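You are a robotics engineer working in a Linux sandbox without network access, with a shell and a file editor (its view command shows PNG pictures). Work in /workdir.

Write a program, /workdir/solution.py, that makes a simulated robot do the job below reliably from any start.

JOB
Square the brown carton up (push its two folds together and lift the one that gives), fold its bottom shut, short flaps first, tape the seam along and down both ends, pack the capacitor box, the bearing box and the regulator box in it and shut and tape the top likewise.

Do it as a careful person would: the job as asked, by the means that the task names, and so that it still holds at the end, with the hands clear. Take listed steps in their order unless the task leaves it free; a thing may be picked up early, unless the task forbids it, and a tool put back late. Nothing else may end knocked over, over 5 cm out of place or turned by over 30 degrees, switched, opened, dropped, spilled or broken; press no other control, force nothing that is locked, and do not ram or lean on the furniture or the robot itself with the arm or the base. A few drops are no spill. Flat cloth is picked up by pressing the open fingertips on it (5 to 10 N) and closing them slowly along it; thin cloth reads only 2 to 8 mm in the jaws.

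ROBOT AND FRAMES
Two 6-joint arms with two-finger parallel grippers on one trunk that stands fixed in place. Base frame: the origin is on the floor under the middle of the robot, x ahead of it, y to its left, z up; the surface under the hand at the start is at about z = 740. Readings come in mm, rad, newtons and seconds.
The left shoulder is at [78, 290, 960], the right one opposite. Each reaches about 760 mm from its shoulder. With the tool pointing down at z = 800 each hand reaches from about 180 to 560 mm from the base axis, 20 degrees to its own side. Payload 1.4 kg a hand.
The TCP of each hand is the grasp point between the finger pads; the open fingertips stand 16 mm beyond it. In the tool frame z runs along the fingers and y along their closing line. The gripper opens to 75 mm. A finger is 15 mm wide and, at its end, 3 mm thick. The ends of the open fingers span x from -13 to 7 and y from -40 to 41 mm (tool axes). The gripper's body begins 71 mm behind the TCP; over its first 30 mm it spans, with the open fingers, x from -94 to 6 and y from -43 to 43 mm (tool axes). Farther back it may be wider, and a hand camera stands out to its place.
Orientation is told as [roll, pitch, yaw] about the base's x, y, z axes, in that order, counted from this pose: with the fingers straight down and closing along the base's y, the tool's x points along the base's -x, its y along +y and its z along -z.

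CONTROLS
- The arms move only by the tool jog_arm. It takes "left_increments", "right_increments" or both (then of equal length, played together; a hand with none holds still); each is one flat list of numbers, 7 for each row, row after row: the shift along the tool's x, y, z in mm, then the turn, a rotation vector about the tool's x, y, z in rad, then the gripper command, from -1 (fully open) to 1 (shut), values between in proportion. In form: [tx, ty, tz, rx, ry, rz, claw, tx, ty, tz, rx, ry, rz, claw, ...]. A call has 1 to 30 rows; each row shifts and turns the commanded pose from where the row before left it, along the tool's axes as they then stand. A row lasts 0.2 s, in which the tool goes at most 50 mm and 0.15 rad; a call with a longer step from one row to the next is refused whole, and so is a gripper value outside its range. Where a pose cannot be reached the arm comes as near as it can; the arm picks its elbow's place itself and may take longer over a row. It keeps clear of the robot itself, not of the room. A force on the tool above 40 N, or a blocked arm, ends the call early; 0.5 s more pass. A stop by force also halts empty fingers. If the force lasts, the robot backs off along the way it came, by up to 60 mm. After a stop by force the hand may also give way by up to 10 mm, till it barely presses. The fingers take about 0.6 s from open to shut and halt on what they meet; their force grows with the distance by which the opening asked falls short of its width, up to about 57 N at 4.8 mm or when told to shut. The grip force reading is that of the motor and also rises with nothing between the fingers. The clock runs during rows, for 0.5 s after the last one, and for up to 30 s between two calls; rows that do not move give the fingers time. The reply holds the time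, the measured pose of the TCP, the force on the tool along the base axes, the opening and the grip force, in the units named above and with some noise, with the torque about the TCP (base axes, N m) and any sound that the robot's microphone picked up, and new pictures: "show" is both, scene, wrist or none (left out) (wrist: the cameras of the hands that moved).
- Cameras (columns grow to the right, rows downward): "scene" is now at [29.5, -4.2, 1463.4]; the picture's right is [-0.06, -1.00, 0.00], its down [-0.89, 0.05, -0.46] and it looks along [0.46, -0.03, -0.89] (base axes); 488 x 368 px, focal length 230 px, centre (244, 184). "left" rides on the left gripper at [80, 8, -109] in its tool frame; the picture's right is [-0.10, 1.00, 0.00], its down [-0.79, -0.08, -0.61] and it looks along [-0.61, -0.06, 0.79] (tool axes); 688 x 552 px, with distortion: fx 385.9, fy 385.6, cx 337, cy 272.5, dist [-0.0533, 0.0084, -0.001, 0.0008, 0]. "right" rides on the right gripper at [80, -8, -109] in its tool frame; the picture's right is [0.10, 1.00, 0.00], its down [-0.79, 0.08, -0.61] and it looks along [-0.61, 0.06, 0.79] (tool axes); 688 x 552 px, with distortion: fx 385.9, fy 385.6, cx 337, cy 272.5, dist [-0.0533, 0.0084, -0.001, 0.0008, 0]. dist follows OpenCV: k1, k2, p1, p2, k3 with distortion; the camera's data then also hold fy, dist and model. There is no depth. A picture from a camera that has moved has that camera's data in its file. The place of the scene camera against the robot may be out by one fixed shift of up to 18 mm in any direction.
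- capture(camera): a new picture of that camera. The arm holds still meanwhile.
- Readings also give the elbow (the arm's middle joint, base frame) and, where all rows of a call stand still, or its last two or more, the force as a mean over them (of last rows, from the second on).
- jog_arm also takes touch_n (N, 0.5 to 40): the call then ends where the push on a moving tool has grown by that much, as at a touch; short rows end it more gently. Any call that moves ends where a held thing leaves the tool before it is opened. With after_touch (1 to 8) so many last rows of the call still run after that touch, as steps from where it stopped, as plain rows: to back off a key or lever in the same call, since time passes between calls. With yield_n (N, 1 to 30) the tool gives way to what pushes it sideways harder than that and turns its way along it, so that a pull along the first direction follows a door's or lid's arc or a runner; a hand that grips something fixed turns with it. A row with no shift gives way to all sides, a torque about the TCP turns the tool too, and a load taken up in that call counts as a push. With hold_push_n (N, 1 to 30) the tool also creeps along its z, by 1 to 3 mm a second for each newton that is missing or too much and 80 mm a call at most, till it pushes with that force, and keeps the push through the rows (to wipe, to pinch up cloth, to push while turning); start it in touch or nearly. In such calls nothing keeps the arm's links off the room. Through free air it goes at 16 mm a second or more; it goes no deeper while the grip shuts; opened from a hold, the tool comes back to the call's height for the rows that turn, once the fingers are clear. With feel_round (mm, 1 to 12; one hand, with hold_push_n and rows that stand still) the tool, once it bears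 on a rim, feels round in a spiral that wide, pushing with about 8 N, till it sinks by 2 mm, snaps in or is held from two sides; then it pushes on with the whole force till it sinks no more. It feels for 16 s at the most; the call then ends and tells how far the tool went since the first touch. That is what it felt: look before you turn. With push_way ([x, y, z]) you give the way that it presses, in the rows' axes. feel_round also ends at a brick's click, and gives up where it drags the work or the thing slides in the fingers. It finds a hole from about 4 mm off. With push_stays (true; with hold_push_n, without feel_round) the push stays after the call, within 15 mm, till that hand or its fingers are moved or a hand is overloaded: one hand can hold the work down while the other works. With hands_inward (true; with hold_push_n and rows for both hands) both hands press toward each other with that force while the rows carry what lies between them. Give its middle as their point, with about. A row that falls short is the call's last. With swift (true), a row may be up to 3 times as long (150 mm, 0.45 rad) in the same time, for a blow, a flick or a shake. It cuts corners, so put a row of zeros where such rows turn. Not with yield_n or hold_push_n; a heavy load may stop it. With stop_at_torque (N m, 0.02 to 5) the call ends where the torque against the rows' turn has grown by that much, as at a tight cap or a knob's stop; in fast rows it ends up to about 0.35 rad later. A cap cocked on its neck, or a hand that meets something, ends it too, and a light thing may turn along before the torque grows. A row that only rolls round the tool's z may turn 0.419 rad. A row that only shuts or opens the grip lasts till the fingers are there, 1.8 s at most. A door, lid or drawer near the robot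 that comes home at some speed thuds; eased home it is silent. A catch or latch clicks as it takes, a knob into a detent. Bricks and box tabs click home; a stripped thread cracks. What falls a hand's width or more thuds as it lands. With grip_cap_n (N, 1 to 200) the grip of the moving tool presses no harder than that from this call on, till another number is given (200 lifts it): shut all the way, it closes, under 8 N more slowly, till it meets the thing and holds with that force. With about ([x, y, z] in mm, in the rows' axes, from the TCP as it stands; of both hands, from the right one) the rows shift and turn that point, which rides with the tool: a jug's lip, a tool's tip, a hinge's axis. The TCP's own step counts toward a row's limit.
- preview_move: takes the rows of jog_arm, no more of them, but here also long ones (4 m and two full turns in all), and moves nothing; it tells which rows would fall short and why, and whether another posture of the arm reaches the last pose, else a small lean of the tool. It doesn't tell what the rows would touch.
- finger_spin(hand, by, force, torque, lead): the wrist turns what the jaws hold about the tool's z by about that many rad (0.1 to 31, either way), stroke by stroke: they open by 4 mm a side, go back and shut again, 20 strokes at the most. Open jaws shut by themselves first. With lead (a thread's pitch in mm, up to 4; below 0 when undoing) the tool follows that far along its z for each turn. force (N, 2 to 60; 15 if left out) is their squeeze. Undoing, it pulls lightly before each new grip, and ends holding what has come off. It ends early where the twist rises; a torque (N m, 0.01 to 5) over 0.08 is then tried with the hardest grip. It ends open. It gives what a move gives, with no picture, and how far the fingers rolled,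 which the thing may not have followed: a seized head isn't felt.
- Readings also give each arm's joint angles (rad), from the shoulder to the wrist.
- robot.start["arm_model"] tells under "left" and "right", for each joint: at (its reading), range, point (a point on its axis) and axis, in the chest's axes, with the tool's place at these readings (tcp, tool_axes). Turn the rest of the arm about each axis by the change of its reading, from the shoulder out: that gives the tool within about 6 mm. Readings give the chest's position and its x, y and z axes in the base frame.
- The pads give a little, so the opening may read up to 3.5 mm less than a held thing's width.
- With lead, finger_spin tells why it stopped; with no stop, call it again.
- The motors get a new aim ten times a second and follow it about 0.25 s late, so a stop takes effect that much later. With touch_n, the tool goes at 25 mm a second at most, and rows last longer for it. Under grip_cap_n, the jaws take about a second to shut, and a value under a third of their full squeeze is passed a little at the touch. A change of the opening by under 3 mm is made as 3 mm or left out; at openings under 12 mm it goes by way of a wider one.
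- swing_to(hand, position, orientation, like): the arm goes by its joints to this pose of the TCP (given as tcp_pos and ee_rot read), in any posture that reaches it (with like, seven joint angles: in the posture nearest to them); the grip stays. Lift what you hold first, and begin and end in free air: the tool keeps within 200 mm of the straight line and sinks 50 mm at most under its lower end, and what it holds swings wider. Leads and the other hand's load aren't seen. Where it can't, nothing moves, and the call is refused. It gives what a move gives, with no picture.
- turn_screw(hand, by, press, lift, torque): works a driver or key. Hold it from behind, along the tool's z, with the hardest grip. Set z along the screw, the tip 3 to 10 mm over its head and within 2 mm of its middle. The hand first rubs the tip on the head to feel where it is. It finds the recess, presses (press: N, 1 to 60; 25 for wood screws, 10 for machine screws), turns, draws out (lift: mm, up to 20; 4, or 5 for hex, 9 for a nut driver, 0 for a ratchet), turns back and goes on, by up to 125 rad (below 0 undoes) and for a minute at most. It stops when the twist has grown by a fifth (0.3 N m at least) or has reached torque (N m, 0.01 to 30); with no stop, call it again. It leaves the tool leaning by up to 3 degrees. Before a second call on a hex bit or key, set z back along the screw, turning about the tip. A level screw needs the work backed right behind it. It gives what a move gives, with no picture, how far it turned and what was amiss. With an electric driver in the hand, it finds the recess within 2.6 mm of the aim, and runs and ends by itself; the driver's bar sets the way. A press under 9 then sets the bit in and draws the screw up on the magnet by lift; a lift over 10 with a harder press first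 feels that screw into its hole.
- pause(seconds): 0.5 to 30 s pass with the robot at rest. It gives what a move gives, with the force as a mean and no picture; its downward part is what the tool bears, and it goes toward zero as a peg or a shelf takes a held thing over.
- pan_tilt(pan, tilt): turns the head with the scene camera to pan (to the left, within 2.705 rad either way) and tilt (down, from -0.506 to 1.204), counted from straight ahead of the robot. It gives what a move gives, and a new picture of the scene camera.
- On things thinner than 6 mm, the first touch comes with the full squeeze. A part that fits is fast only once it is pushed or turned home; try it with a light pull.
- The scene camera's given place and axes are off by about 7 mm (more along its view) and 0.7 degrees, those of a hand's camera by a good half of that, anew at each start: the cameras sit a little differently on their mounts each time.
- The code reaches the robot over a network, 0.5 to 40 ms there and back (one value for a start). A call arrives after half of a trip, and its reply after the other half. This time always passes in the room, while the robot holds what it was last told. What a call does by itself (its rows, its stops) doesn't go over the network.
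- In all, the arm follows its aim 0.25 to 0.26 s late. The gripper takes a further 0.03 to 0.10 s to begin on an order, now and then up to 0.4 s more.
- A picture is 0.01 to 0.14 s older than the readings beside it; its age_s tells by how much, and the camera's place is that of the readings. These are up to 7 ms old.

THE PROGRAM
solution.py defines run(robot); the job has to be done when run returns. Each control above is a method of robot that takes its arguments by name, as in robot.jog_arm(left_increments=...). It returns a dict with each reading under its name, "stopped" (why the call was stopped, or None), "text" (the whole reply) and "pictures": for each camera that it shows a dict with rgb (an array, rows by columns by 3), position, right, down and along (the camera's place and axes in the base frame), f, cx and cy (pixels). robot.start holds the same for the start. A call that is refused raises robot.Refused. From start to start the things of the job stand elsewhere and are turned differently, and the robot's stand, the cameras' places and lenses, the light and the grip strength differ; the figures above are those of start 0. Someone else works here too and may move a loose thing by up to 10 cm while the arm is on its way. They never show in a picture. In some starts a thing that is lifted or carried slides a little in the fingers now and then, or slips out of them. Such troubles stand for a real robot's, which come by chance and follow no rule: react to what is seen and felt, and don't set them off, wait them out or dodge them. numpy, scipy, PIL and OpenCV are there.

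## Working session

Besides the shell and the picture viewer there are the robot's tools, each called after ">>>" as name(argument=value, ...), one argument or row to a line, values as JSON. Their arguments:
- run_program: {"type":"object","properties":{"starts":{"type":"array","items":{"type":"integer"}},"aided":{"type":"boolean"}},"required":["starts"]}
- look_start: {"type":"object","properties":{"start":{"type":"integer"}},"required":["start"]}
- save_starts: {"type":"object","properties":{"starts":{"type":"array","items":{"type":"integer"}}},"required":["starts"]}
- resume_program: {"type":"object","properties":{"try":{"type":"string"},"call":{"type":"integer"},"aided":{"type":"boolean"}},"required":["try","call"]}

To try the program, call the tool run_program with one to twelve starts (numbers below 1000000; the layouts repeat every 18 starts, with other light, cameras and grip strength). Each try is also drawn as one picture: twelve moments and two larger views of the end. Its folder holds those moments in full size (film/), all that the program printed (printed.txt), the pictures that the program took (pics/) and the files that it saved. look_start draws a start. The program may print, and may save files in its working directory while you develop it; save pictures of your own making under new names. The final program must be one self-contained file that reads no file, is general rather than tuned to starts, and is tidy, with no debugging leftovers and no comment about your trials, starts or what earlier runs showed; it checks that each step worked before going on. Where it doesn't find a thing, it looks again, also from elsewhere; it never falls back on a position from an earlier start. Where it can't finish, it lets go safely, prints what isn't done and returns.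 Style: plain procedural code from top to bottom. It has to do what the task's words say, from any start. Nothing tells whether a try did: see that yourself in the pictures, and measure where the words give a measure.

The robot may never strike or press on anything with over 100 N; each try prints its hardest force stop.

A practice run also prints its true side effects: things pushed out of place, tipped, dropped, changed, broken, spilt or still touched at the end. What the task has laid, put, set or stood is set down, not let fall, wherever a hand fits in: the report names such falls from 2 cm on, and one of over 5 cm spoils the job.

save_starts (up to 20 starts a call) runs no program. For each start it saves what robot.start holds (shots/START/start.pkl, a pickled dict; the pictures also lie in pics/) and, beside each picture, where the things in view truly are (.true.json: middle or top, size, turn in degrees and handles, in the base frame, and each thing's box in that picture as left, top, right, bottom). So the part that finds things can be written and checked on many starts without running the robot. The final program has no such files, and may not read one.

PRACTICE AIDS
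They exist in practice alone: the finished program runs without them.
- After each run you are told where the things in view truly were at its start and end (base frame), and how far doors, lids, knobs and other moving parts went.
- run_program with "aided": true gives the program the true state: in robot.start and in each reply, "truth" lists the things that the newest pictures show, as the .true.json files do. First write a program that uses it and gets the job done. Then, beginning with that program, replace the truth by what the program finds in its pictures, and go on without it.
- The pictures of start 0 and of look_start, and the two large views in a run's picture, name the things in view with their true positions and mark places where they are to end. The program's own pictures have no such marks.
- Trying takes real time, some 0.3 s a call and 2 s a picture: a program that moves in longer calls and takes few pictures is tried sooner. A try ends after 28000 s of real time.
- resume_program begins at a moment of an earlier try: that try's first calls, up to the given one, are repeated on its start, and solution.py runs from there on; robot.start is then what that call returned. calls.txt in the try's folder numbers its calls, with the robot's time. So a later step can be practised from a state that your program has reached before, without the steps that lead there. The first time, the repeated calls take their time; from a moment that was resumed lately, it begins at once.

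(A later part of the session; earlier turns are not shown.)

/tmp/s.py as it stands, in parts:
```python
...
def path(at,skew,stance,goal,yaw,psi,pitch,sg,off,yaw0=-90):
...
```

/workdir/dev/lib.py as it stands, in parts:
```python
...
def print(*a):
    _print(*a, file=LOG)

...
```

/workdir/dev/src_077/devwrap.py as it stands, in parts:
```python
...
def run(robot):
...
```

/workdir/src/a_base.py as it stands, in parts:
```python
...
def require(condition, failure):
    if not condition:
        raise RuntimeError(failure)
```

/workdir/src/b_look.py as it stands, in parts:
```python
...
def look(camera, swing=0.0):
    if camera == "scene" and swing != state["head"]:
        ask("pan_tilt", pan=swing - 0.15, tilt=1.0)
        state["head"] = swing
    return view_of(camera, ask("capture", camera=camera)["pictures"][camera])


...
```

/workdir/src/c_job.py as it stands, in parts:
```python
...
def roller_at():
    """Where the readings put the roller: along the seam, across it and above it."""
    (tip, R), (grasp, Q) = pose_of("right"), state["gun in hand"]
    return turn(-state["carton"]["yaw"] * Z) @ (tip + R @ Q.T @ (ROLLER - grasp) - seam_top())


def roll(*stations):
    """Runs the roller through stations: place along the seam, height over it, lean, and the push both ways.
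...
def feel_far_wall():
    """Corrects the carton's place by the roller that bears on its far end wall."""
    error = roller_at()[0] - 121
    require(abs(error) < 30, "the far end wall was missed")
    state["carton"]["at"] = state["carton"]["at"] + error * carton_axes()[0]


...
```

```bash
cd /workdir/src; cat > /tmp/st.py <<'E'
import re,glob,subprocess,sys,os
runs=sorted(glob.glob('/workdir/runs/*'))
lo=int(sys.argv[1])
for d in runs:
    b=os.path.basename(d); n,s=b.split('_start')
    if int(n)<lo: continue
    out=subprocess.run(['./rl',f'{n}.{s}'],capture_output=True,text=True).stdout
    rows=[]
    for l in out.splitlines():
        m=re.match(r'\s*(\d+) \[([^\]]*)\] \[([^\]]*)\](.*)\[([^\]]*)\] r \[([^\]]*)\] (\S+) t \[([^\]]*)\]',l)
        if m: rows.append((int(m[1]),[float(x) for x in m[2].split()],[float(x) for x in m[6].split()],[float(x) for x in m[8].split()],m[4]))
    passes=[]
    for r in rows:
        if r[1][0]==155 and (not passes or passes[-1][-1][1][0]!=155): passes.append([])
        if passes: passes[-1].append(r)
    for p in passes:
        def lat(f):
            x=[r for r in p if f(r[1])]
            return '%3.0f/%3.0f'%(x[-1][2][1],x[-1][3][1]) if x else '   -   '
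        i=[k for k,r in enumerate(p) if r[1][4]==5 and r[1][0]>90]
        c='%3.0f>%3.0f'%(p[i[0]-1][3][0],p[i[0]][3][0]) if i else '   -   '
        w=[r[3][1] for r in p if r[1][2]==60 and r[1][3]>0]
        print(b[:3],s.rjust(2),'%3d'%p[0][0],'corner',c,'lat far',lat(lambda a:a[:2]==[121,-40]),'35:',lat(lambda a:a[0]==35),'-52:',lat(lambda a:a[0]==-52),'-68:',lat(lambda a:a[0]==-68),'-102:',lat(lambda a:a[0]==-102),'wall',[int(x) for x in w],'snap',[r[0] for r in p if 'snap' in r[4] and r[1][2] not in (44,36,28,20,12)])
E
python3 /tmp/st.py 73
```

```text
075 38 177 corner    -    lat far    -    35:    -    -52:  16/ 18 -68:   7/  7 -102:  14/ 12 wall [-1, -1, -1, -8, -9, -9, -17, -17, -17, -23, -23, -23] snap [210, 248, 249, 250]
075 38 298 corner    -    lat far    -    35:    -    -52:   8/ 10 -68:   7/ 10 -102:   5/  6 wall [-3, 4, 7, 7, 8] snap []
075 40 203 corner    -    lat far    -    35:    -    -52:  -5/  3 -68:  -5/  0 -102:  -6/ -2 wall [-2, -1, 3, 6] snap []
080 44 183 corner    -    lat far    -    35:   6/ 10 -52:   4/ 11 -68:  11/  8 -102:   8/ 10 wall [1, 6, 7, 6] snap [193, 200]
080 44 243 corner    -    lat far    -    35:   7/  8 -52:   7/ 11 -68:  12/  7 -102:   9/  4 wall [2, 4, 5, 4] snap []
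080 45 210 corner    -    lat far    -    35:  -4/  2 -52:  -1/  4 -68:   4/ -3 -102:  -1/ -6 wall [-17, -11, 0, -1, -3, -5, -6] snap [217, 218]
080 48 215 corner    -    lat far    -    35:  -1/ -1 -52:   5/  4 -68:   0/  8 -102:   3/ 11 wall [3, 9, 17, 17, 15] snap []
080 49 211 corner    -    lat far    -    35:  -2/  0 -52:   3/  2 -68:  -1/  6 -102:   1/  7 wall [8, 12, 16, 14] snap []
080 49 457 corner    -    lat far    -    35:  -2/  2 -52:   2/  2 -68:  -1/  5 -102:   1/  8 wall [6, 10, 14, 12] snap [462, 489]
080 49 514 corner    -    lat far    -    35:  -2/  1 -52:   0/  2 -68:  -2/  6 -102:  -1/  6 wall [9, 12, 13, 15] snap [517, 518, 546]
080 49 571 corner    -    lat far    -    35:  -2/  2 -52:   0/ -1 -68:  -2/  4 -102:  -0/  7 wall [3, 6, 8, 16, 14, 14, 13] snap [576, 606]
081 44 183 corner  85>107 lat far   6/  3 35:   3/  4 -52:   4/ 10 -68:   9/  5 -102:   9/  7 wall [-2, -1, 4, 5, 6] snap []
081 44 429 corner  77>104 lat far   6/  2 35:   3/  4 -52:   4/  8 -68:   6/  1 -102:   6/  3 wall [-3, -1, -1, -1] snap [434, 469]
081 44 497 corner  80>108 lat far   6/ -0 35:   4/  3 -52:   4/  6 -68:   7/  1 -102:   7/  1 wall [-5, 0, 1, 0] snap [502, 536]
081 44 564 corner  75>101 lat far   5/ -2 35:   4/  3 -52:   6/  7 -68:   8/  0 -102:   7/  1 wall [-5, -1, -1, -2] snap [568, 569, 604]
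082 45 223 corner 111>124 lat far  -1/  4 35:    -    -52:    -    -68:    -    -102:    -    wall [] snap []
082 45 257 corner  99>103 lat far  -2/ -1 35:  -3/ -0 -52:  -2/  2 -68:   4/ -4 -102:   1/ -9 wall [-12, -11, -9, -9] snap []
082 45 511 corner  85>102 lat far  -5/ -3 35:  -3/  0 -52:  -3/  2 -68:   3/ -6 -102:    -    wall [-8, -9, -8, -8] snap [515, 516]
082 48 216 corner  90>107 lat far   2/  1 35:   1/  0 -52:   4/  3 -68:   4/  9 -102:   4/ 10 wall [4, 10, 18, 18, 17] snap [248]
082 48 279 corner    -    lat far  -1/ -3 35:    -    -52:    -    -68:    -    -102:    -    wall [] snap []
082 50 215 corner 100>105 lat far  -4/  1 35:  -7/ -0 -52:  -4/ -1 -68:  -4/ -1 -102:  -5/ -0 wall [3, 4, 4, 3] snap []
082 50 467 corner 109>112 lat far  -4/  4 35:    -    -52:    -    -68:    -    -102:    -    wall [] snap [472]
082 50 502 corner 109>110 lat far  -5/  2 35:    -    -52:    -    -68:    -    -102:    -    wall [] snap [507]
082 50 537 corner 110>111 lat far  -5/  3 35:  -3/  6 -52:  -5/ -2 -68:  -2/  4 -102:  -4/  0 wall [0, 3, 8, 9, 6] snap [541, 577]
082 51 251 corner 100>105 lat far   2/ -6 35:   2/ -7 -52:  10/ -5 -68:   5/ -8 -102:   8/ -5 wall [-7, -4, -2, -2] snap []
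082 51 543 corner 113>119 lat far   4/ -3 35:    -    -52:    -    -68:    -    -102:    -    wall [] snap [548]
082 51 577 corner 111>122 lat far   4/ -4 35:    -    -52:    -    -68:    -    -102:    -    wall [] snap [581]
082 51 610 corner  91>111 lat far   4/ -4 35:    -    -52:    -    -68:    -    -102:    -    wall [] snap [615]
082 52 184 corner  97>105 lat far   8/  5 35:   5/  4 -52:   9/ 10 -68:  11/ 11 -102:  10/ 10 wall [4, 13, 12, 12] snap []
082 52 446 corner 109>112 lat far   7/  2 35:   6/  5 -52:   8/  7 -68:  10/  5 -102:  10/  7 wall [4, 7, 10, 10] snap [450, 451]
082 53 201 corner    -    lat far   1/ -3 35:    -    -52:    -    -68:    -    -102:    -    wall [] snap []
```

```bash
cd /workdir/src; cat b_look.py
```

```text
# ---------------------------------------------------------------- pictures

def view_of(camera, picture):
    """A picture without distortion or colour cast, its camera's corrected pose, and what the arms hide in it."""
    zoom = 2 if camera == "scene" else 1
    K = vec((picture["f"], 0, picture["cx"]), (0, picture.get("fy", picture["f"]), picture["cy"]), Z)
    rgb = cv2.undistort(picture["rgb"], K, vec(*picture.get("dist", [0] * 5)))
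    rgb = cv2.GaussianBlur(cv2.resize(rgb.astype(np.float32), None, fx=zoom, fy=zoom), (0, 0), 0.8)
    shift, twist = state["mounts"].get(camera, np.zeros((2, 3)))
    R = np.column_stack([picture["right"], picture["down"], picture["along"]])
    view = {"place": picture["position"] + R @ shift, "axes": R @ turn(twist), "f": zoom * K[0, 0],
            "centre": zoom * (K[:2, 2] + 0.5) - 0.5, "hidden": np.zeros(rgb.shape[:2], np.uint8), "evidence": {}}
    for hand in SIDE:
        spheres = arm_spheres(hand, solve_arm(hand, pose_of(hand))[0], gap_of(hand))
        depths = (spheres[:, :3] - view["place"]) @ view["axes"][:, 2]
        for spot, radius, depth in zip(project(view, spheres[:, :3]), spheres[:, 3] + 4 * zoom, depths):
            if depth > radius + 45:
                cv2.circle(view["hidden"], spot.astype(int), int(view["f"] * radius / depth), 1, -1)
    cv2.fillConvexPoly(view["hidden"], project(view, SHOULDER_PLATE).astype(np.int32), int(camera == "scene"))
    if camera not in state["white"]:
        seen = sample(view, rgb, state["bare table"])[sample(view, view["hidden"], state["bare table"]) == 0]
        require(len(seen) > 8, f"the {camera} camera does not see the table")
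        for _ in range(2):
            seen = seen[np.argsort(np.ptp(seen / np.median(seen, axis=0), axis=1))[:len(seen) * 2 // 3]]
        state["white"][camera] = np.median(seen, axis=0)
    view["rgb"] = rgb / state["white"][camera]
    view["hsv"] = cv2.cvtColor(view["rgb"], cv2.COLOR_RGB2HSV)
    return view


def look(camera, swing=0.0):
    if camera == "scene" and swing != state["head"]:
        ask("pan_tilt", pan=swing - 0.15, tilt=1.0)
        state["head"] = swing
    return view_of(camera, ask("capture", camera=camera)["pictures"][camera])


def project(view, points):
    local = (points - view["place"]) @ view["axes"]
    return view["centre"] + view["f"] * local[..., :2] / np.maximum(local[..., 2:], 20)


def point_at(view, pixel, height):
    ray = view["axes"] @ (*(pixel - view["centre"]) / view["f"], 1)
    return view["place"] + ray * (height - view["place"][2]) / min(ray[2], -0.01)


def sample(view, image, points):
    columns, rows = project(view, points).round().astype(int).T
    inside = (columns >= 0) & (rows >= 0) & (columns < image.shape[1]) & (rows < image.shape[0])
    return image[rows[inside], columns[inside]]


def likeness(view, colour):
    """How well each pixel matches a colour, from 0 to 1."""
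    hue, saturation, value = cv2.split(view["hsv"])
    middle, spread, least = COLOURS[colour]
    return (np.clip((spread - abs(wrapped(hue - middle, 360))) / 6 + 0.5, 0, 1)
            * np.clip((saturation - least) / 0.14 + 0.5, 0, 1) * (value > 0.12))


def evidence(view, colour):
    """For each pixel: 1 for the colour, -1 for background, and near 0 for what may be in front of it."""
    if colour not in view["evidence"]:
        match = likeness(view, colour)
        _, saturation, value = cv2.split(view["hsv"])
        against = np.where(view["hidden"] | (value < 0.2), 0.05, np.where(saturation > 0.33, 0.5, 1))
        view["evidence"][colour] = (match - (1 - match) * against).astype(np.float32)
    return view["evidence"][colour]


def agreement(view, shape):
    """Draws a shape, a list of convex parts as (colour, corners) from back to front: evidence for it, and its area."""
    outlines = [project(view, corners) for _, corners in shape]
    spots, size = np.vstack(outlines), view["hidden"].shape[::-1]
    low, high = (np.clip(limit, 0, size).astype(int) for limit in (spots.min(0), spots.max(0) + 2))
    if (high <= low).any():
        return 0.0, 1
    canvas = np.zeros((high - low)[::-1], np.uint8)
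    colours = [None] + list({colour for colour, _ in shape if colour})
    for (colour, _), outline in zip(shape, outlines):
        cv2.fillConvexPoly(canvas, cv2.convexHull((16 * (outline - low)).astype(np.int32)), colours.index(colour), shift=4)
    window = np.s_[low[1]:high[1], low[0]:high[0]]
    return (sum(float(np.sum(evidence(view, colour)[window], where=canvas == i)) for i, colour in enumerate(colours) if colour),
            1 + cv2.countNonZero(canvas))


def fit(view, shape_of, guess, steps, stiffness=0.0):
    """Adjusts the numbers of a shape until it covers its colours: numbers, evidence, and evidence per pixel."""
    area = agreement(view, shape_of(vec(*guess)))[1]

    def cost(change):
        return np.sum(stiffness * change ** 2) - agreement(view, shape_of(guess + change * steps))[0] / area

    change = np.zeros(len(steps))
    for size in (1, -0.5, 0.25):
        simplex = change + size * np.eye(len(steps) + 1, len(steps), -1)
        change = minimize(cost, change, method="Nelder-Mead",
                          options={"initial_simplex": simplex, "xatol": 0.04, "fatol": 1, "maxfev": 60 * len(steps)}).x
    numbers = guess + change * steps
    total, area = agreement(view, shape_of(numbers))
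    return numbers, total, total / area


def best_fit(view, kinds, steps, stiffness=0.0):
    """Fits each (label, shape function, guesses) from its best guesses: the winner's label, numbers and evidence per pixel."""
    fits = [(label, *fit(view, shape_of, guess, steps, stiffness)) for label, shape_of, guesses in kinds
            for guess in sorted(guesses, key=lambda guess: -agreement(view, shape_of(vec(*guess)))[0])[:2]]
    label, numbers, _, share = max(fits, key=lambda result: result[2], default=(None, None, 0, 0))
    return label, numbers, share


def displacement(view, shape, pivot):
    """The small shift and turn about a pivot that bring a shape onto its picture, and the evidence per pixel."""
    def moved(numbers):
        return [(colour, pivot + numbers[:3] + (corners - pivot) @ turn(numbers[3:]).T) for colour, corners in shape]

    numbers, _, share = fit(view, moved, np.zeros(6), (7, 7, 7, 0.1, 0.1, 0.1), 0.006)
    return numbers[:3], turn(numbers[3:]), share


def inside_table(place):
    """How far a place is from the table's edge; below 0 it is off the table."""
    return cv2.pointPolygonTest(state["table"], (float(place[0]), float(place[1])), True)


def patches(view, colour, height, least):
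    """Places over the table where at least so many square mm of a colour show, largest first."""
    mask = cv2.morphologyEx((likeness(view, colour) > 0.5).astype(np.uint8), cv2.MORPH_CLOSE, np.ones((5, 5)))
    _, _, stats, middles = cv2.connectedComponentsWithStats(mask)
    places = []
    for i in 1 + np.argsort(-stats[1:, cv2.CC_STAT_AREA]):
        place = point_at(view, middles[i], height)
        area = stats[i, cv2.CC_STAT_AREA] * ((place - view["place"]) @ view["axes"][:, 2] / view["f"]) ** 2
        if area > least and inside_table(place) > (-120 if colour == "red" else 0):
            places.append(place)
    return places[:3]


# ---------------------------------------------------------------- shapes of the things

def prism(outline, low, high):
    return vec(*[(x, y, z) for x, y in outline for z in (low, high)])


def disc(x, y, radius):
    return [(x + radius * np.cos(angle), y + radius * np.sin(angle)) for angle in np.arange(20) * np.pi / 10]


def box_shape(name, size, numbers):
    x, y, yaw, floor = numbers
    corners = prism(itertools.product((-size[0] / 2, size[0] / 2), (-size[1] / 2, size[1] / 2)), 0, size[2])
    return [(name, corners @ turn(yaw * Z).T + (x, y, floor))]


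def fingertip_shape(pose, numbers):
    outlines = {"unchanged": ((-16, 6), (16, 6), (18, -42), (-52, -42)), "changed": ((-9, -4), (6, -4), (8, -42), (-39, -42))}
    return [(colour, pose[0] + (outline + numbers) @ pose[1][:, ::2].T) for colour, outline in outlines.items()]


def carton_shape(carton, numbers):
    x, y, yaw, skew = numbers
    along, across, _ = turn(yaw * Z).T
    lying = carton["stance"] == "lying"
    up, side = (-across, Z) if lying else (Z, across)
    slant, normal = np.cos(skew) * along + np.sin(skew) * side, np.sin(skew) * along - np.cos(skew) * side
    length, width = (LENGTH / 2 + BOARD * np.sin(skew)) * along, (WIDTH / 2 + BOARD * np.sin(skew)) * slant
    depth = (HEIGHT + (BOARD / 2 if carton["floor"] else FLAP)) * up
    rim = vec(x, y, TABLE) + (width + HEIGHT / 2 * up + 2 * BOARD * np.cos(skew) ** 2 * Z if lying else depth)
    shape = [("card", rim - depth + vec(length + width, length - width, width - length, -length - width))] * carton["floor"]
    for name, hinge, half, inward in (("near", rim - width, length, side), ("far", rim + width, length, -side),
                                      ("left", rim - length, width, normal), ("right", rim + length, width, -normal)):
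        for reach in (-depth, FLAP * blend(up, inward, carton["flaps"][name])):
            shape.append(("card", hinge + vec(half, -half, reach + half, reach - half)))
    return shape


# Colour, corners, and a point that ranks the part from back to front.
GUN_PARTS = (("red", prism(itertools.product((-154, -29), (-28, -6)), -10, 20), (-93, -17, 0)),
             ("tape", prism(disc(33, 7.5, 55), -20, 26), (33, 7.5, 0)),
             ("tape", prism(disc(141.5, -50.5, 12) + [(45, -47)], -22, 24), (110, -50, 0)),
             ("red", prism(disc(33, 7.5, 37), 26, 29), (0, 0, 2000)),
             ("red", prism(disc(33, 7.5, 37), -21, -20), (0, 0, -2000)),
             (None, prism([(-45, 20), (-45, -30), (140, -62), (152, -48), (132, -24), (45, 20)], -29, -27), (0, 0, -3000)))


def gun_shape(view, place, G):
    sight = G.T @ (place - view["place"])
    return [(colour, place + corners @ G.T) for colour, corners, _ in sorted(GUN_PARTS, key=lambda part: -sight @ part[2])]


def resting_gun(lie, numbers):
    """Place and axes of the gun when it touches the table."""
    x, y, yaw = numbers
    return vec(x, y, TABLE - min((corners @ lie[2]).min() for _, corners, _ in GUN_PARTS)), turn(yaw * Z) @ lie


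def resting_gun_shape(view, lie, numbers):
    return gun_shape(view, *resting_gun(lie, numbers))


# ---------------------------------------------------------------- finding the things

def find_table(view):
    grid = vec(*itertools.product(range(170, 720, 10), range(-900, 600, 10), [TABLE]))
    columns, rows = project(view, grid).astype(np.float32).T.reshape(2, 55, -1)
    _, saturation, value = cv2.split(view["hsv"])
    grey = (saturation < 0.13) & (abs(value - 0.95) < 0.3) & (view["hidden"] == 0)
    bare = cv2.morphologyEx(cv2.remap(grey.astype(np.uint8), columns, rows, cv2.INTER_NEAREST), cv2.MORPH_OPEN, np.ones((3, 3)))
    _, labels, stats, _ = cv2.connectedComponentsWithStats(bare)
    state["bare table"] = grid[((stats[labels, cv2.CC_STAT_AREA] > 400) & (labels > 0)).ravel()]
    require(len(state["bare table"]), "the table is not to be seen")
    state["table"] = cv2.convexHull(state["bare table"][:, :2].astype(np.float32))


def calibrate_head_camera(before):
    """Shows the shut fingers to the head camera and corrects its pose till it sees them where they are read."""
    tips, pixels, doubts = [], [], []
    for stations in (((470, 190, -50), (470, -400, 30)), ((400, 20, -75), (400, -110, 70))):
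        paths = {}
        for hand, (x, y, azimuth) in zip(SIDE, stations):
            tip, pointing = vec(x, y, TABLE + 130), blend(blend(X, Y, azimuth), -Z, 10)
            paths[hand] = route(hand, (tip, axes(pointing, SIDE[hand] * np.cross(tip - before["place"], pointing))))
        move(paths, opening=0)
        view = look("scene")
        change = np.clip(10 * abs(np.log((view["rgb"] + 0.05) / (before["rgb"] + 0.05))).max(2) - 3, -1, 1)
        view["evidence"].update(changed=change, unchanged=-change)
        for pose, doubt in zip(map(pose_of, SIDE), (2.2, 4.0)):
            guesses = itertools.product(range(-32, 33, 8), repeat=2)
            _, shift, share = best_fit(view, [(None, partial(fingertip_shape, pose), guesses)], (4, 4))
            if share > 0.6:
                doubts.append([doubt])
                tips.append(pose[0])
                pixels.append(project(view, pose[0] + pose[1][:, ::2] @ shift))
    require(len(tips) > 1, "the head camera does not see the fingers")
    spread = vec([9], [0.008])

    def misfit(numbers):
        shift, twist = spread * numbers.reshape(2, 3)
        view = dict(before, place=before["place"] + before["axes"] @ shift, axes=before["axes"] @ turn(twist))
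        return np.r_[((project(view, vec(*tips)) - pixels) / doubts).ravel(), numbers]

    state["mounts"]["scene"] = spread * least_squares(misfit, np.zeros(6), loss="soft_l1").x.reshape(2, 3)


def more_and_more_views(hand):
    """From the head, then with the free hands aside and the head turned, then from a hand held over the table."""
    yield look("scene")
    step_aside(*set(SIDE) - state["holding"])
    for swing in (0, 0.4, -0.4):
        yield look("scene", swing)
    for azimuth in (0, -30, -55, 40):
        move({hand: route(hand, raised(hand, SIDE[hand] * azimuth, 420))}, opening=75)
        yield look(hand)
    step_aside(hand)


def search(thing, find, hand="left"):
    for view in more_and_more_views(hand):
        found = find(view)
        if found:
            return found
    raise RuntimeError(f"the {thing} is not to be seen")


def box_in(view, name, floor=TABLE):
    """Place, direction and size of a box. One that has fallen may lie on any of its sides."""
    a, b, c = BOXES[name]
    sizes = [(a, b, c)] + [(a, c, b), (b, c, a)] * (name in state["handled"])
    guesses = [(*place[:2], yaw, floor) for place in patches(view, name, floor + c / 2, 500) for yaw in rad(np.arange(0, 180, 20))]
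    size, numbers, share = best_fit(view, [(size, partial(box_shape, name, size), guesses) for size in sizes],
                                    (6, 6, 0.2, 4), (0, 0, 0, 0.004))
    return (vec(*numbers[:2], floor), numbers[2], size) if share > 0.45 else None


def carton_in(view, *stances, **changes):
    """The carton's place, direction and skew, in whichever of the stances fits best."""
    carton, kinds = dict(state["carton"], **changes), []
    for stance, skew in itertools.product(stances or [carton["stance"]], {carton["skew"], max(carton["skew"], rad(70))}):
        shape_of = partial(carton_shape, dict(carton, stance=stance))
        middle = np.vstack([corners for _, corners in shape_of((0, 0, 0, skew))]).mean(0)
        guesses = [(*(place - turn(yaw * Z) @ middle)[:2], yaw, skew) for place in patches(view, "card", middle[2], 12000)
                   for yaw in carton["yaw"] + rad(np.arange(-45, 46, 15))]
        if "at" in carton:
            guesses.append((*carton["at"][:2], carton["yaw"], skew))
        kinds.append((stance, shape_of, guesses))
    stance, numbers, share = best_fit(view, kinds, (12, 12, 0.08, 0.1), (0, 0, 0, 0.001))
    return dict(stance=stance, at=vec(*numbers[:2], TABLE), yaw=numbers[2], skew=numbers[3]) if share > 0.3 else None


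def gun_in(view):
    """Place and axes of the gun, on whichever side it rests."""
    kinds = []
    for lie in GUN_LIES:
        handle = resting_gun(lie, (0, 0, 0))[0] + lie @ GUN_HANDLE
        guesses = [(*(place - turn(yaw * Z) @ handle)[:2], yaw) for place in patches(view, "red", handle[2], 900)
                   for yaw in rad(np.arange(-180, 180, 10))]
        kinds.append((lie, partial(resting_gun_shape, view, lie), guesses))
    lie, numbers, share = best_fit(view, kinds, (8, 8, 0.1))
    return resting_gun(lie, numbers) if share > 0.14 else None


def look_at_carton(*stances):
    state["carton"].update(search("carton", lambda view: carton_in(view, *stances)))


def confirm_carton():
    """With the hands close by, makes sure that the carton is still where it was seen."""
    seen = carton_in(look("scene"))
    require(seen and np.linalg.norm(seen["at"] - state["carton"]["at"]) < 16, "the carton was moved")


def offset_in(view, hand, thing, shape, limit):
    """How far from its expected place, near the fingertips, the camera of a hand sees a thing."""
    shift, twist, share = displacement(view, shape, pose_of(hand)[0])
    note("offset", thing, hand, shift.round(), np.degrees(turn_between(np.eye(3), twist)).round(), share)
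    require(share > (0.2 if hand in state["holding"] else 0.4) and np.linalg.norm(shift) < limit, f"the {thing} was moved")
    return shift


def carton_offset(hand):
    carton = state["carton"]
    return offset_in(look(hand), hand, "carton", carton_shape(carton, (*carton["at"][:2], carton["yaw"], carton["skew"])), 35)


def locate_boxes():
    view = look("scene")
    state["boxes"] = {name: box_in(view, name) or search(name, partial(box_in, name=name))
                      for name in BOXES if name not in state["packed"]}


def locate_gun():
    state["gun"] = search("tape gun", gun_in, "right")


def gun_offset():
    view = look("right")
    return offset_in(view, "right", "tape gun", gun_shape(view, *state["gun"]), 28)


def survey():
    step_aside("left", "right")
    calibrate_head_camera(look("scene"))
    step_aside("left", "right")
    find_table(look("scene"))

    # A camera's first picture sets its white, so it has to show the bare table.
    for hand in SIDE:
        look(hand)
    look_at_carton()
    locate_gun()
    state["gun home"] = state["gun"][0], heading(state["gun"][1])
```

```bash
cd /workdir/src; cat devwrap.py; cat util.py; ../l 082.48 | grep ==; ../l 082.51 | grep ==;  ../l 082.45 | grep ==
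```

```text
import sys, pickle, time, os, traceback
np.set_printoptions(precision=1, suppress=True, linewidth=200)
DEV = {"n": 0, "truth": {}, "all": {}, "dry": False, "theta": np.pi / 2}
LOG = open("log.txt", "a", buffering=1) if "/runs/" in os.getcwd() else None


def log(*a):
    print(*a, file=LOG)


def take_truth(r):
    if "truth" in r:
        DEV["truth"] = {t["name"].replace("brown carton ", ""): t for t in r["truth"]}
        DEV["all"].update(DEV["truth"])


_ask = ask
def ask(control, **kw):
    r = _ask(control, **kw)
    DEV["n"] += 1
    take_truth(r)
    std = ('tcp_pos', 'ee_rot', '_ft_', 'finger_', 'joint angles', 'elbow', 'chest', 'head', 'time', 'joints allow', 'pictures', 'stops so far', 'mean force')
    extra = [l for l in r["text"].split("\n") if not any(s in l.split(':')[0] for s in std) and l != 'heard: rip']
    if extra and control == "jog_arm":
        log("  ##", DEV["n"], extra)
    if not DEV["dry"]:
        for c, p in (r.get("pictures") or {}).items():
            cv2.imwrite(f"c{DEV['n']:04d}_{c}.png", p["rgb"][:, :, ::-1])
        dump(control, {c: {k: v for k, v in p.items() if k != 'rgb'} for c, p in (r.get("pictures") or {}).items()})
    return r


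def dump(kind, extra):
    keep = {k: v for k, v in state.items() if k != "robot" and (kind == "step" or k not in ("empty", "view"))}
    with open("states.pkl", "ab") as f:
        pickle.dump((DEV["n"], kind, keep, DEV, extra), f)


def true_walls(theta):
    d = vec(np.cos(theta), 0, np.sin(theta)); n = vec(np.sin(theta), 0, -np.cos(theta))
    return {"front": (-75 * d, X, -Z, 110, 50.3), "back": (75 * d, X, Z, 110, 50.3), "left": (-110 * X, d, -n, 75, 46.8), "right": (110 * X, d, n, 75, 46.8)}


def true_carton(T=None):
    T = T or DEV["truth"]
    for k in ("left wall", "right wall", "back wall"):
        if k in T:
            DEV["theta"] = rad(T[k]["now"] if k != "back wall" else 180 - T[k]["now"])
    th = DEV["theta"]
    A, B = [], []
    for k, (m, a, n, hl, hh) in true_walls(th).items():
        t = T.get("brown carton" if k == "front" else k + " wall")
        if t:
            A.append(m + 1.75 * n); B.append(t["centre"])
            if "axis" in t:
                A.append(m + 1.75 * n - 100 * Y); B.append(vec(*t["centre"]) + 100 * vec(*t["axis"]))
        for e, s in (("top", 1), ("bottom", -1)):
            t = T.get(f"{k} {e} flap")
            if t:
                p = m + 1.75 * n + s * hh * Y
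                A.append(p); B.append(t["pivot"])
                A.append(p + 100 * np.cross(s * Y, -n)); B.append(vec(*t["pivot"]) + 100 * vec(*t["axis"]))
                A.append(p + 38.4 * (s * Y * np.cos(rad(t["now"])) - n * np.sin(rad(t["now"])))); B.append(t["centre"])
    if len(A) < 3:
        return None
    A, B = np.array(A), np.array(B, float)
    R = Rotation.align_vectors(B - B.mean(0), A - A.mean(0))[0].as_matrix()
    return B.mean(0) - R @ A.mean(0), R, th


def true_state(T=None):
    cc = true_carton(T)
    if cc is None:
        return {}
    c, C, th = cc
    if C[2, 2] > .7:
        c = c + C @ true_walls(th)["front"][0]
    elif C[2, 2] < -.7:
        c = c + C @ true_walls(th)["back"][0]; th = np.pi - th
    elif C[2, 1] > .7:
        th = np.pi - th
    return dict(at=vec(*c[:2], TABLE), yaw=np.arctan2(C[1, 0], C[0, 0]), skew=th)


def true_gun():
    t = DEV["truth"].get("red tape gun")
    if not t or DEV["dry"]:
        return None
    p, R = pose_of("right"); G = R @ GUN_GRASP[1].T
    a, b = unit(G @ vec(93.5, 17, 0)), unit(vec(*t["centre"]) - t["handles"][0])
    return vec(*t["centre"]), turn(np.cross(a, b)) @ G


def wrap(name, after):
    f = globals()[name]
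    def g(*a, **k):
        r = f(*a, **k)
        if not DEV["dry"] and DEV["truth"]:
            try: after(r, *a, **k)
            except Exception as e: log("  (log failed)", name, repr(e))
        return r
    globals()[name] = g


def _carton(r, view, *st, **k):
    T = true_state()
    if not r or not T: return log("  v carton", DEV["n"], r and "no truth")
    e = np.r_[(r["at"] - T["at"])[:2], np.degrees([r["yaw"] - T["yaw"], r["skew"] - T["skew"]])]
    if np.hypot(*e[:2]) > 12 or abs(e[2]) > 3.5 or abs(e[3]) > 8: log("  v carton", DEV["n"], r["stance"], e.round())


def _box(r, view, name, floor=0):
    t = DEV["truth"].get(name)
    if not r: return log("  v", name, DEV["n"], "unseen")
    if t:
        e = np.r_[(r[0] - t["centre"])[:2], np.degrees(wrapped(r[1] - rad(t["yaw"]), np.pi))]
        DEV["was"] = vec(*t["centre"])
        if np.hypot(*e[:2]) > 14 or abs(e[2]) > 9 or tuple(r[2]) != BOXES[name]: log("  v", name, DEV["n"], "f%.0f" % view["f"], e.round(), r[2])


def _gun(r, view):
    t = DEV["truth"].get("red tape gun")
    if not r: return log("  v gun", DEV["n"], "unseen")
    if t:
        e = np.r_[r[0] - t["centre"], np.degrees(wrapped(heading(r[1]) - rad(t["yaw"])))]
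        if np.linalg.norm(e[:3]) > 18 or abs(e[3]) > 7: log("  v gun", DEV["n"], "f%.0f" % view["f"], e.round(), r[1][2].round(1), t["centre"], t["yaw"], t.get("tilt"))


wrap("carton_in", _carton); wrap("box_in", _box); wrap("gun_in", _gun)


def note(*a):
    if not DEV["dry"] and a and str(a[0])[:2] in ("F ", "sp") and a[0] != "spread":
        return
    if DEV["dry"]:
        return
    T = DEV["truth"]; cc = true_carton(); more = []
    if cc:
        c, C, th = cc
        brief = a and a[0] in ("roll", "offset", "tape")
        more = ["| w=%.0f" % np.degrees(th), " ".join(sorted("".join(w[0] for w in k.split()[1::-1]) + f"={t['now']:.0f}" for k, t in T.items() if "flap" in k and abs(t['now']) > 1.5 and not (C[2, 1] > .7 and 'bottom' in k and abs(t['now'] - 90) < 3))),
                c.round(), "yaw %.0f" % np.degrees(np.arctan2(C[1, 0], C[0, 0]))]
        if abs(C[2]).max() < .9995:
            more += ["tilt", np.degrees(np.arcsin(C[2].clip(-1, 1))).round()]
        for k in BOXES:
            if k in T and np.linalg.norm(T[k]["centre"] - c) < 100 and DEV["step"][:4] in ("pack", "fold", "retu") and a and a[0][0] != "F":
                more += [k[:3], (C.T @ (T[k]["centre"] - c)).round(), "%.0f/%.0f" % (np.degrees(wrapped(rad(T[k]["yaw"]) - np.arctan2(C[1, 0], C[0, 0]), np.pi)), T[k].get("tilt", 0))]
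        if brief:
            more = [c[:2].round()]
        if a and a[0] in ("roll", "sighted"):
            B = np.array([C[:, 0], np.cross(Z, C[:, 0]), Z]); top = c + 52 * Z; g = true_gun()
            p, R = pose_of("right"); G = R @ state["gun in hand"][1].T
            more += ["roller", (B @ (p + G @ (ROLLER - state["gun in hand"][0]) - top)).round(), "lean %.0f" % np.degrees(np.arctan2(G[:, 0] @ B[0], -G[2, 0]))]
            if g:
                more += ["true", (B @ (g[0] + g[1] @ ROLLER - top)).round()]
    if a and a[0] == "held" and T:
        more = [(T[a[1]]["centre"] - DEV["was"]).round()]
    if a and a[0] == "gun held" and T:
        g = true_gun(); more = [(g[1].T @ (pose_of("right")[0] - g[0]) - GUN_GRASP[0]).round()]
    log(" ", DEV["n"], *[round(x, 2) if isinstance(x, float) else x for x in a], *more)


def run(robot):
    begin(robot)
    take_truth(robot.start)
    first = 0
    if RESUME:
        with open(f"/workdir/runs/{RESUME[0]}/states.pkl", "rb") as f:
            while True:
                n, kind, s, d, extra = pickle.load(f)
                if kind == "step" and n == RESUME[1]:
                    state.update(s); DEV.update(d, dry=DEV["dry"])
                    first = [st[0] for st in STEPS].index(extra)
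                    break
    t0 = time.time()
    try:
        for i in range(first, min(len(STEPS), first + COUNT) + 1):
            name = STEPS[i][0] if i < len(STEPS) else "end"
            DEV["step"] = name
            if not DEV["dry"]:
                dump("step", name)
            note("==", name, "t=%.0f real=%.0f" % (state["reading"]["time"], time.time() - t0))
            if i < min(len(STEPS), first + COUNT):
                attempt(*STEPS[i][1:])
    except Exception:
        log(" < ".join(f"{f.name}:{f.lineno}" for f in traceback.extract_tb(sys.exc_info()[2])[:0:-1]), repr(sys.exc_info()[1]))
        note("failed")
import glob,pickle,sys,os
for _f in ('a_base.py',os.environ.get('LOOK','b_look.py'),'c_job.py','devwrap.py'): exec(compile(open('/workdir/src/'+_f).read(),'/workdir/src/'+_f,'exec'))
def rundir(n):
    a=str(n).split("."); return sorted(glob.glob(f"/workdir/runs/{int(a[0]):03d}_start"+(a[1] if len(a)>1 else "*")))[-1]
def states(n):
    with open(rundir(n)+'/states.pkl','rb') as f:
        while True:
            try: k,kind,s,d,extra=pickle.load(f)
            except EOFError: return
            state.update(s); DEV.update(d); yield k,kind,extra
 0 == find the things t=0 real=0 | w=2 [446 -302 746] yaw -83
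 13 == clear the work place t=14 real=11 | w=2 [446 -303 746] yaw -83
 48 == square the carton up t=71 real=48 | w=2 [446 -302 746] yaw -83
 65 == stand the carton bottom up t=110 real=87 | w=70 [421 -100 814] yaw -92
 76 == fold the short flaps of the bottom t=132 real=105 | w=69 [362 -129 866] yaw -92
 163 == take the tape gun for the bottom t=245 real=248 | w=87 bl=89 br=96 [371 -33 866] yaw -91
 182 == fold the far long flap of the bottom t=277 real=278 | w=87 bl=89 br=96 [371 -34 866] yaw -91
 193 == fold the near long flap of the bottom t=303 real=318 | w=87 bb=46 bl=88 br=96 [417 -193 866] yaw -82
 204 == tape the bottom t=328 real=352 | w=87 bb=46 bf=41 bl=89 br=95 [397 -278 866] yaw -55
 0 == find the things t=0 real=0 | w=2 [356 -69 746] yaw -85
 13 == clear the work place t=14 real=12 | w=2 [356 -69 746] yaw -85
 57 == square the carton up t=73 real=50 | w=2 [357 -69 746] yaw -85
 74 == stand the carton bottom up t=110 real=85 | w=75 [421 -66 816] yaw -90
 85 == fold the short flaps of the bottom t=132 real=102 | w=74 [364 -133 866] yaw -94
 200 == take the tape gun for the bottom t=274 real=289 | w=87 bl=95 br=98 [375 -37 866] yaw -93
 217 == fold the far long flap of the bottom t=306 real=317 | w=87 bl=95 br=98 [375 -37 866] yaw -93
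 228 == fold the near long flap of the bottom t=331 real=368 | w=87 bb=46 bl=95 br=98 [421 -195 866] yaw -85
 239 == tape the bottom t=355 real=414 | w=87 bb=46 bf=41 bl=95 br=98 [424 -261 866] yaw -55
 296 == lay the tape gun down after the bottom t=427 real=537 | w=88 bb=90 bf=90 bl=95 br=98 tf=2 [425 -261 867] yaw -54
 303 == slide the carton back after the bottom t=442 real=553 | w=88 bb=90 bf=90 bl=95 br=98 tf=2 [425 -261 867] yaw -54
 336 == lay the carton on its side t=494 real=592 | w=88 bl=94 br=98 [430 -73 866] yaw -91
 343 == stand the carton upright t=509 real=605 | w=88 [448 -71 818] yaw -89
 367 == pack the capacitor box t=551 real=633 | w=88 [365 -24 792] yaw -76
 394 == pack the bearing box t=584 real=664 | w=88 [366 -24 792] yaw -76 cap [-2 -28 -51] 3/3
 422 == pack the regulator box t=617 real=695 | w=88 [371 -22 792] yaw -78 cap [-4 -28 -57] 0/3 bea [1 -34 47] -2/0
 443 == fold the short flaps of the top t=642 real=720 | w=88 [372 -22 792] yaw -78 cap [-4 -28 -57] 0/3 reg [-3 -24 -6] -2/3 bea [1 -34 49] -1/0
 501 == take the tape gun for the top t=715 real=818 | w=88 tl=95 [367 -23 792] yaw -95
 509 == fold the far long flap of the top t=731 real=836 | w=88 tl=95 [367 -23 792] yaw -95 cap [-5 -29 -56] 1/3 reg [-4 -24 -7] -0/3
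 520 == fold the near long flap of the top t=757 real=891 | w=88 tf=46 tl=95 tr=94 [421 -193 792] yaw -85 cap [-4 -29 -55] 2/3 reg [-3 -24 -6] -1/3
 531 == tape the top t=781 real=940 | w=88 tb=41 tf=46 tl=94 tr=94 [424 -264 792] yaw -55
 0 == find the things t=0 real=0 | w=2 [495 -271 746] yaw -75
 13 == clear the work place t=14 real=12 | w=2 [495 -271 746] yaw -75
 60 == square the carton up t=86 real=60 | w=2 [495 -272 746] yaw -76
 77 == stand the carton bottom up t=125 real=99 | w=76 [438 -93 816] yaw -91
 88 == fold the short flaps of the bottom t=147 real=117 | w=67 [366 -117 866] yaw -92
 171 == take the tape gun for the bottom t=252 real=254 | w=87 bl=100 [367 -19 866] yaw -92
 189 == fold the far long flap of the bottom t=285 real=284 | w=87 bl=100 br=85 [367 -18 866] yaw -92
 200 == fold the near long flap of the bottom t=311 real=333 | w=87 bb=44 bl=97 br=89 [423 -188 866] yaw -84
 211 == tape the bottom t=335 real=373 | w=88 bb=44 bf=46 bl=97 br=88 tf=2 [419 -260 866] yaw -53
 302 == lay the tape gun down after the bottom t=452 real=560 | w=88 bb=90 bf=90 bl=97 br=90 [408 -246 866] yaw -54
 309 == slide the carton back after the bottom t=468 real=577 | w=88 bb=90 bf=90 bl=97 br=90 [408 -246 866] yaw -54
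 316 == lay the carton on its side t=482 real=590 | w=88 bl=97 [439 -69 866] yaw -87
 323 == stand the carton upright t=497 real=603 | w=88 [450 -70 818] yaw -87
 334 == pack the capacitor box t=520 real=622 | w=88 bl=94 [357 -8 792] yaw -74
 361 == pack the bearing box t=553 real=651 | w=88 bl=94 [357 -8 792] yaw -74 cap [1 -28 -48] 8/3
 389 == pack the regulator box t=588 real=684 | w=88 bl=94 [360 -9 792] yaw -76 cap [-1 -28 -57] 1/3 bea [12 -35 47] 5/0
 411 == fold the short flaps of the top t=614 real=708 | w=88 bl=94 [360 -9 792] yaw -76 cap [-1 -28 -57] 1/3 reg [5 -24 -4] 4/3 bea [12 -35 47] 5/0
 469 == take the tape gun for the top t=688 real=810 | w=88 bl=94 tl=95 [364 -15 792] yaw -93
 477 == fold the far long flap of the top t=704 real=829 | w=88 bl=94 tl=95 [364 -15 792] yaw -93 cap [1 -29 -57] -0/3 reg [4 -24 -3] 4/3
 488 == fold the near long flap of the top t=731 real=880 | w=88 bl=94 tf=44 tl=95 tr=91 [421 -194 792] yaw -84 cap [1 -29 -54] 0/3 reg [3 -24 -2] 2/3
 499 == tape the top t=755 real=930 | w=88 bl=94 tb=45 tf=44 tl=95 tr=91 [421 -262 792] yaw -54
 554 == lay the tape gun down after the top t=826 real=1070 | w=88 tb=90 tf=90 tl=95 tr=91 [420 -262 792] yaw -54
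 561 == slide the carton back after the top t=840 real=1085 | w=88 tb=90 tf=90 tl=95 tr=91 [420 -262 792] yaw -54
 568 == put the tape gun back t=856 real=1100 | w=88 tl=95 [437 -70 792] yaw -89
 578 == end t=873 real=1116 | w=88 tl=95 [437 -70 792] yaw -89
```

```bash
cd /workdir/runs/082_start53; ls | head -30; ls film; ../../l 082.53 | tail -25; tail -5 printed.txt; sed -n 200,218p calls.txt
```

```text
c0002_scene.png
c0003_scene.png
c0005_scene.png
c0007_scene.png
c0009_scene.png
c0010_left.png
c0011_right.png
c0012_scene.png
c0013_scene.png
c0014_scene.png
c0016_left.png
c0025_left.png
c0034_scene.png
c0035_scene.png
c0038_scene.png
c0051_scene.png
c0052_scene.png
c0054_scene.png
c0062_scene.png
c0063_scene.png
c0065_scene.png
c0069_scene.png
c0071_right.png
c0092_scene.png
c0093_scene.png
c0095_scene.png
c0099_scene.png
c0101_left.png
c0121_scene.png
c0122_scene.png
00_0s.png
01_17s.png
02_47s.png
03_83s.png
04_110s.png
05_145s.png
06_183s.png
07_220s.png
08_252s.png
09_280s.png
10_305s.png
11_337s.png
 167 == fold the far long flap of the bottom t=254 real=261 | w=87 bl=96 br=98 [363 -21 866] yaw -91
 175 rolled [-1.4 0.2 0.3] | w=87 bb=82 bl=96 br=98 tb=7 [427 -189 866] yaw -85
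 178 == fold the near long flap of the bottom t=280 real=311 | w=87 bb=45 bl=96 br=98 [423 -188 866] yaw -85
 186 rolled [1.2 1 -0 ] | w=87 bb=45 bf=82 bl=96 br=98 [415 -262 867] yaw -56
 189 == tape the bottom t=305 real=351 | w=87 bb=45 bf=45 bl=96 br=98 [417 -259 866] yaw -56
 193 offset carton left [-5 -8 17] [-1 -3 0] 0.91 [417 -259]
 198 pressed [10.5 -2.8 16.9] | w=87 bb=90 bf=90 bl=96 br=98 [416 -259 866] yaw -56
 200 sighted 0.59 | w=87 bb=90 bf=90 bl=96 br=98 [416 -259 866] yaw -56 roller [170 6 24] lean -7 true [161 3 26]
 201 roll [155 -58 -10 0 0] [-2 -2 -4] [416 -259] roller [163 7 -51] lean -9 true [153 3 -48]
 202 roll [155 -58 -10 0 0] [-2 -4 -4] [416 -259] roller [160 5 -58] lean -10 true [150 1 -55]
 203 roll [120 -58 -10 -4 0] [-2 -4 -6] [416 -259] roller [133 3 -55] lean -9 true [125 -1 -53]
 204 roll [121 -40 -10 -4 0] [-2 -3 -6] heard: rip [416 -259] roller [132 1 -39] lean -9 true [126 -3 -37]
 205 roll [121 -20 -7 -4 0] [-2 -2 -2] [416 -259] roller [132 1 -25] lean -7 true [127 -1 -23]
 206 roll [121 -20 -7 -4 0] [-2 -1 0] [416 -259] roller [132 2 -23] lean -7 true [127 -1 -22]
 207 roll [121 -12 -4 -2 0] [-2 -3 -2] [416 -259] roller [134 6 -8] lean -4 true [128 2 -6]
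 208 roll [119 -6 -4 -2 0] [-2 -5 -3] [416 -259] roller [134 5 -5] lean -3 true [127 3 -4]
 209 roll [117 0 -4 -2 0] [-2 -5 -4] [416 -259] roller [129 3 3] lean -3 true [122 0 4]
 210 roll [115 6 -4 -2 0] [-2 -5 -3] [416 -259] roller [128 3 5] lean -3 true [121 -0 6]
 211 roll [113 12 -4 -2 0] [-2 -1 -1] [416 -259] roller [103 -4 10] lean -7 true [95 -8 12]
 212 roll [113 12 -4 -2 0] [-2 -1 -2] [416 -259] roller [98 1 14] lean -8 true [89 -2 17]
 212 !! the tape did not take | w=87 bb=90 bf=90 bl=96 br=98 [416 -259 866] yaw -56
 ## 213 ['heard: snap']
 ## 217 ["left hand out of reach, approached as far as the arm can: row 1 (row 1: the arm can't take that pose from this posture; short by 0.0 mm and 0.087 rad)"]
require:301 < move:242 < grip:276 < let_go:1456 < attempt:1478 RuntimeError('a move was stopped (out of reach)')
 217 failed | w=87 bb=62 bf=62 bl=96 br=98 [416 -260 866] yaw -56
200 316.5 s capture
201 318.9 s jog_arm
202 319.7 s jog_arm
203 321.6 s jog_arm
204 323.0 s jog_arm
205 324.3 s jog_arm
206 325.1 s jog_arm
207 326.2 s jog_arm
208 327.0 s jog_arm
209 327.7 s jog_arm
210 328.5 s jog_arm
211 329.2 s jog_arm
212 330.0 s jog_arm
213 331.1 s jog_arm
214 333.1 s jog_arm
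215 334.6 s jog_arm
216 336.0 s jog_arm
217 337.4 s jog_arm
```

```bash
cd /workdir/src; ./sub c_job.py <<'E'
    roll((135, -58, -10, 0, 0), (120, -58, -10, -3.5, 0))
...
    heard += roll((85, level, -2, -1, 6), (70, level, -1, -1, 6))
===>
    first = roll((135, -58, -10, 0, 0), (120, -58, -10, -3.5, 0))
    feel_far_wall()
    first += roll((121, -58, -10, -4, 0), (121, -50, -10, -4, 0), (121, -40, -10, -4, 0))
    feel_far_wall()
    heard = roll((121, -30, -9, -4, 0), (121, -20, -7, -4, 0))

    # The roller climbs in small steps till it slips in over the corner, and then dabs its way over the flaps' ends.
    for height in range(-12, 40, 6):
        heard += roll((117 - height / 3, height, -4, -1.8, 0))
        if roller_at()[0] < 100:
            break
    require("rip" in first + heard, "the tape did not take")
    level = roller_at()[2]
    for place in (102, 88):
        heard += roll((place, level + 2, -3, 0, 0), (place, level - 3, -3, 0, 5))
    level = roller_at()[2]
    heard += roll((70, level, -1, -1, 6))
=====
    level = roller_at()[2]
    for place in np.arange(-78, -165, -8):
===>
    [look(camera) for camera in ("scene", "left", "right")]
    level = roller_at()[2]
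    for place in np.arange(-78, -165, -8):
E
NODRY=1 ./mk 1 082.48 204
```

```text
(no output)
```

>>> resume_program(
  try="082_start48",
  call=204,
  aided=true,
)

```text
start 48: the program ran to its end; ended at 546 s after 162 calls; force stops 0; side effects: pk gun is still touched; picture: runs/083_start48/film.png
truly, at the start (base frame, mm): brown carton middle [437.0, -228.0, 742.0], turned -83.0 degrees; capacitor box middle [405.0, -35.0, 758.0], turned -55.0 degrees; brown carton inside top [393.0, -233.0, 818.0], turned -83.0 degrees; bearing box middle [550.0, -30.0, 754.0], turned -40.0 degrees; regulator box middle [605.0, 69.0, 762.0], turned -153.0 degrees; brown carton left bottom flap middle [349.0, -203.0, 748.0], turned to 0.0 degrees (shut 90.0, open 0.0); brown carton front bottom flap middle [349.0, -239.0, 742.0], turned to 0.0 degrees (shut 90.0, open 0.0); brown carton left wall middle [433.0, -193.0, 748.0], turned to 2.0 degrees (shut 90.0, open 0.0); brown carton back bottom flap middle [367.0, -387.0, 751.0], turned to 0.0 degrees (shut 90.0, open 0.0); brown carton back wall middle [455.0, -377.0, 751.0], turned to 178.0 degrees (shut 90.0, open 0.0); brown carton left top flap middle [517.0, -183.0, 748.0], turned to 0.0 degrees (shut 90.0, open 0.0); brown carton front top flap middle [525.0, -217.0, 742.0], turned to 0.0 degrees (shut 90.0, open 0.0); brown carton back top flap middle [543.0, -366.0, 751.0], turned to 0.0 degrees (shut 90.0, open 0.0)
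truly, at the end (base frame, mm): brown carton middle [329.0, -287.0, 866.0], turned -50.0 degrees; capacitor box middle [512.0, 300.0, 758.0], turned -3.0 degrees; brown carton inside top [388.0, -238.0, 911.0], turned -50.0 degrees; bearing box middle [427.0, 277.0, 754.0], turned -2.0 degrees; regulator box middle [318.0, 284.0, 762.0], turned 179.0 degrees; red tape gun middle [465.0, -534.0, 944.0], turned 32.0 degrees; brown carton right wall middle [461.0, -327.0, 866.0], turned to 87.5 degrees (shut 90.0, open 0.0); brown carton right bottom flap middle [438.0, -297.0, 910.0], turned to 95.3 degrees (shut 90.0, open 0.0); brown carton front bottom flap middle [358.0, -263.0, 917.0], turned to 90.3 degrees (shut 90.0, open 0.0); brown carton back bottom flap middle [421.0, -218.0, 917.0], turned to 90.3 degrees (shut 90.0, open 0.0); brown carton front top flap middle [329.0, -287.0, 778.0], turned to 0.7 degrees (shut 90.0, open 0.0); brown carton back wall middle [451.0, -194.0, 866.0], turned to 92.5 degrees (shut 90.0, open 0.0); brown carton left bottom flap middle [341.0, -185.0, 913.0], turned to 90.0 degrees (shut 90.0, open 0.0); brown carton back top flap middle [451.0, -194.0, 778.0], turned to 0.5 degrees (shut 90.0, open 0.0); brown carton left wall middle [318.0, -155.0, 866.0], turned to 87.5 degrees (shut 90.0, open 0.0); brown carton left top flap middle [319.0, -155.0, 782.0], turned to 1.0 degrees (shut 90.0, open 0.0)
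truly, parts that move: brown carton left bottom flap turns from 90 (shut) to 0 (open) degrees: 0 at the start, 0 to 169.2 on the way, 90 at the end; brown carton front bottom flap turns from 90 (shut) to 0 (open) degrees: 0 at the start, -9.9 to 90.3 on the way, 90.3 at the end; brown carton left wall turns from 90 (shut) to 0 (open) degrees: 2 at the start, 2 to 132.4 on the way, 87.5 at the end; brown carton back bottom flap turns from 90 (shut) to 0 (open) degrees: 0 at the start, -6.9 to 90.4 on the way, 90.3 at the end; brown carton back wall turns from 90 (shut) to 0 (open) degrees: 178 at the start, 47.6 to 178 on the way, 92.5 at the end; brown carton left top flap turns from 90 (shut) to 0 (open) degrees: 0 at the start, 0 to 3.2 on the way, 1 at the end; brown carton front top flap turns from 90 (shut) to 0 (open) degrees: 0 at the start, -0.9 to 7.8 on the way, 0.7 at the end; brown carton back top flap turns from 90 (shut) to 0 (open) degrees: 0 at the start, -0.4 to 0.8 on the way, 0.5 at the end
```

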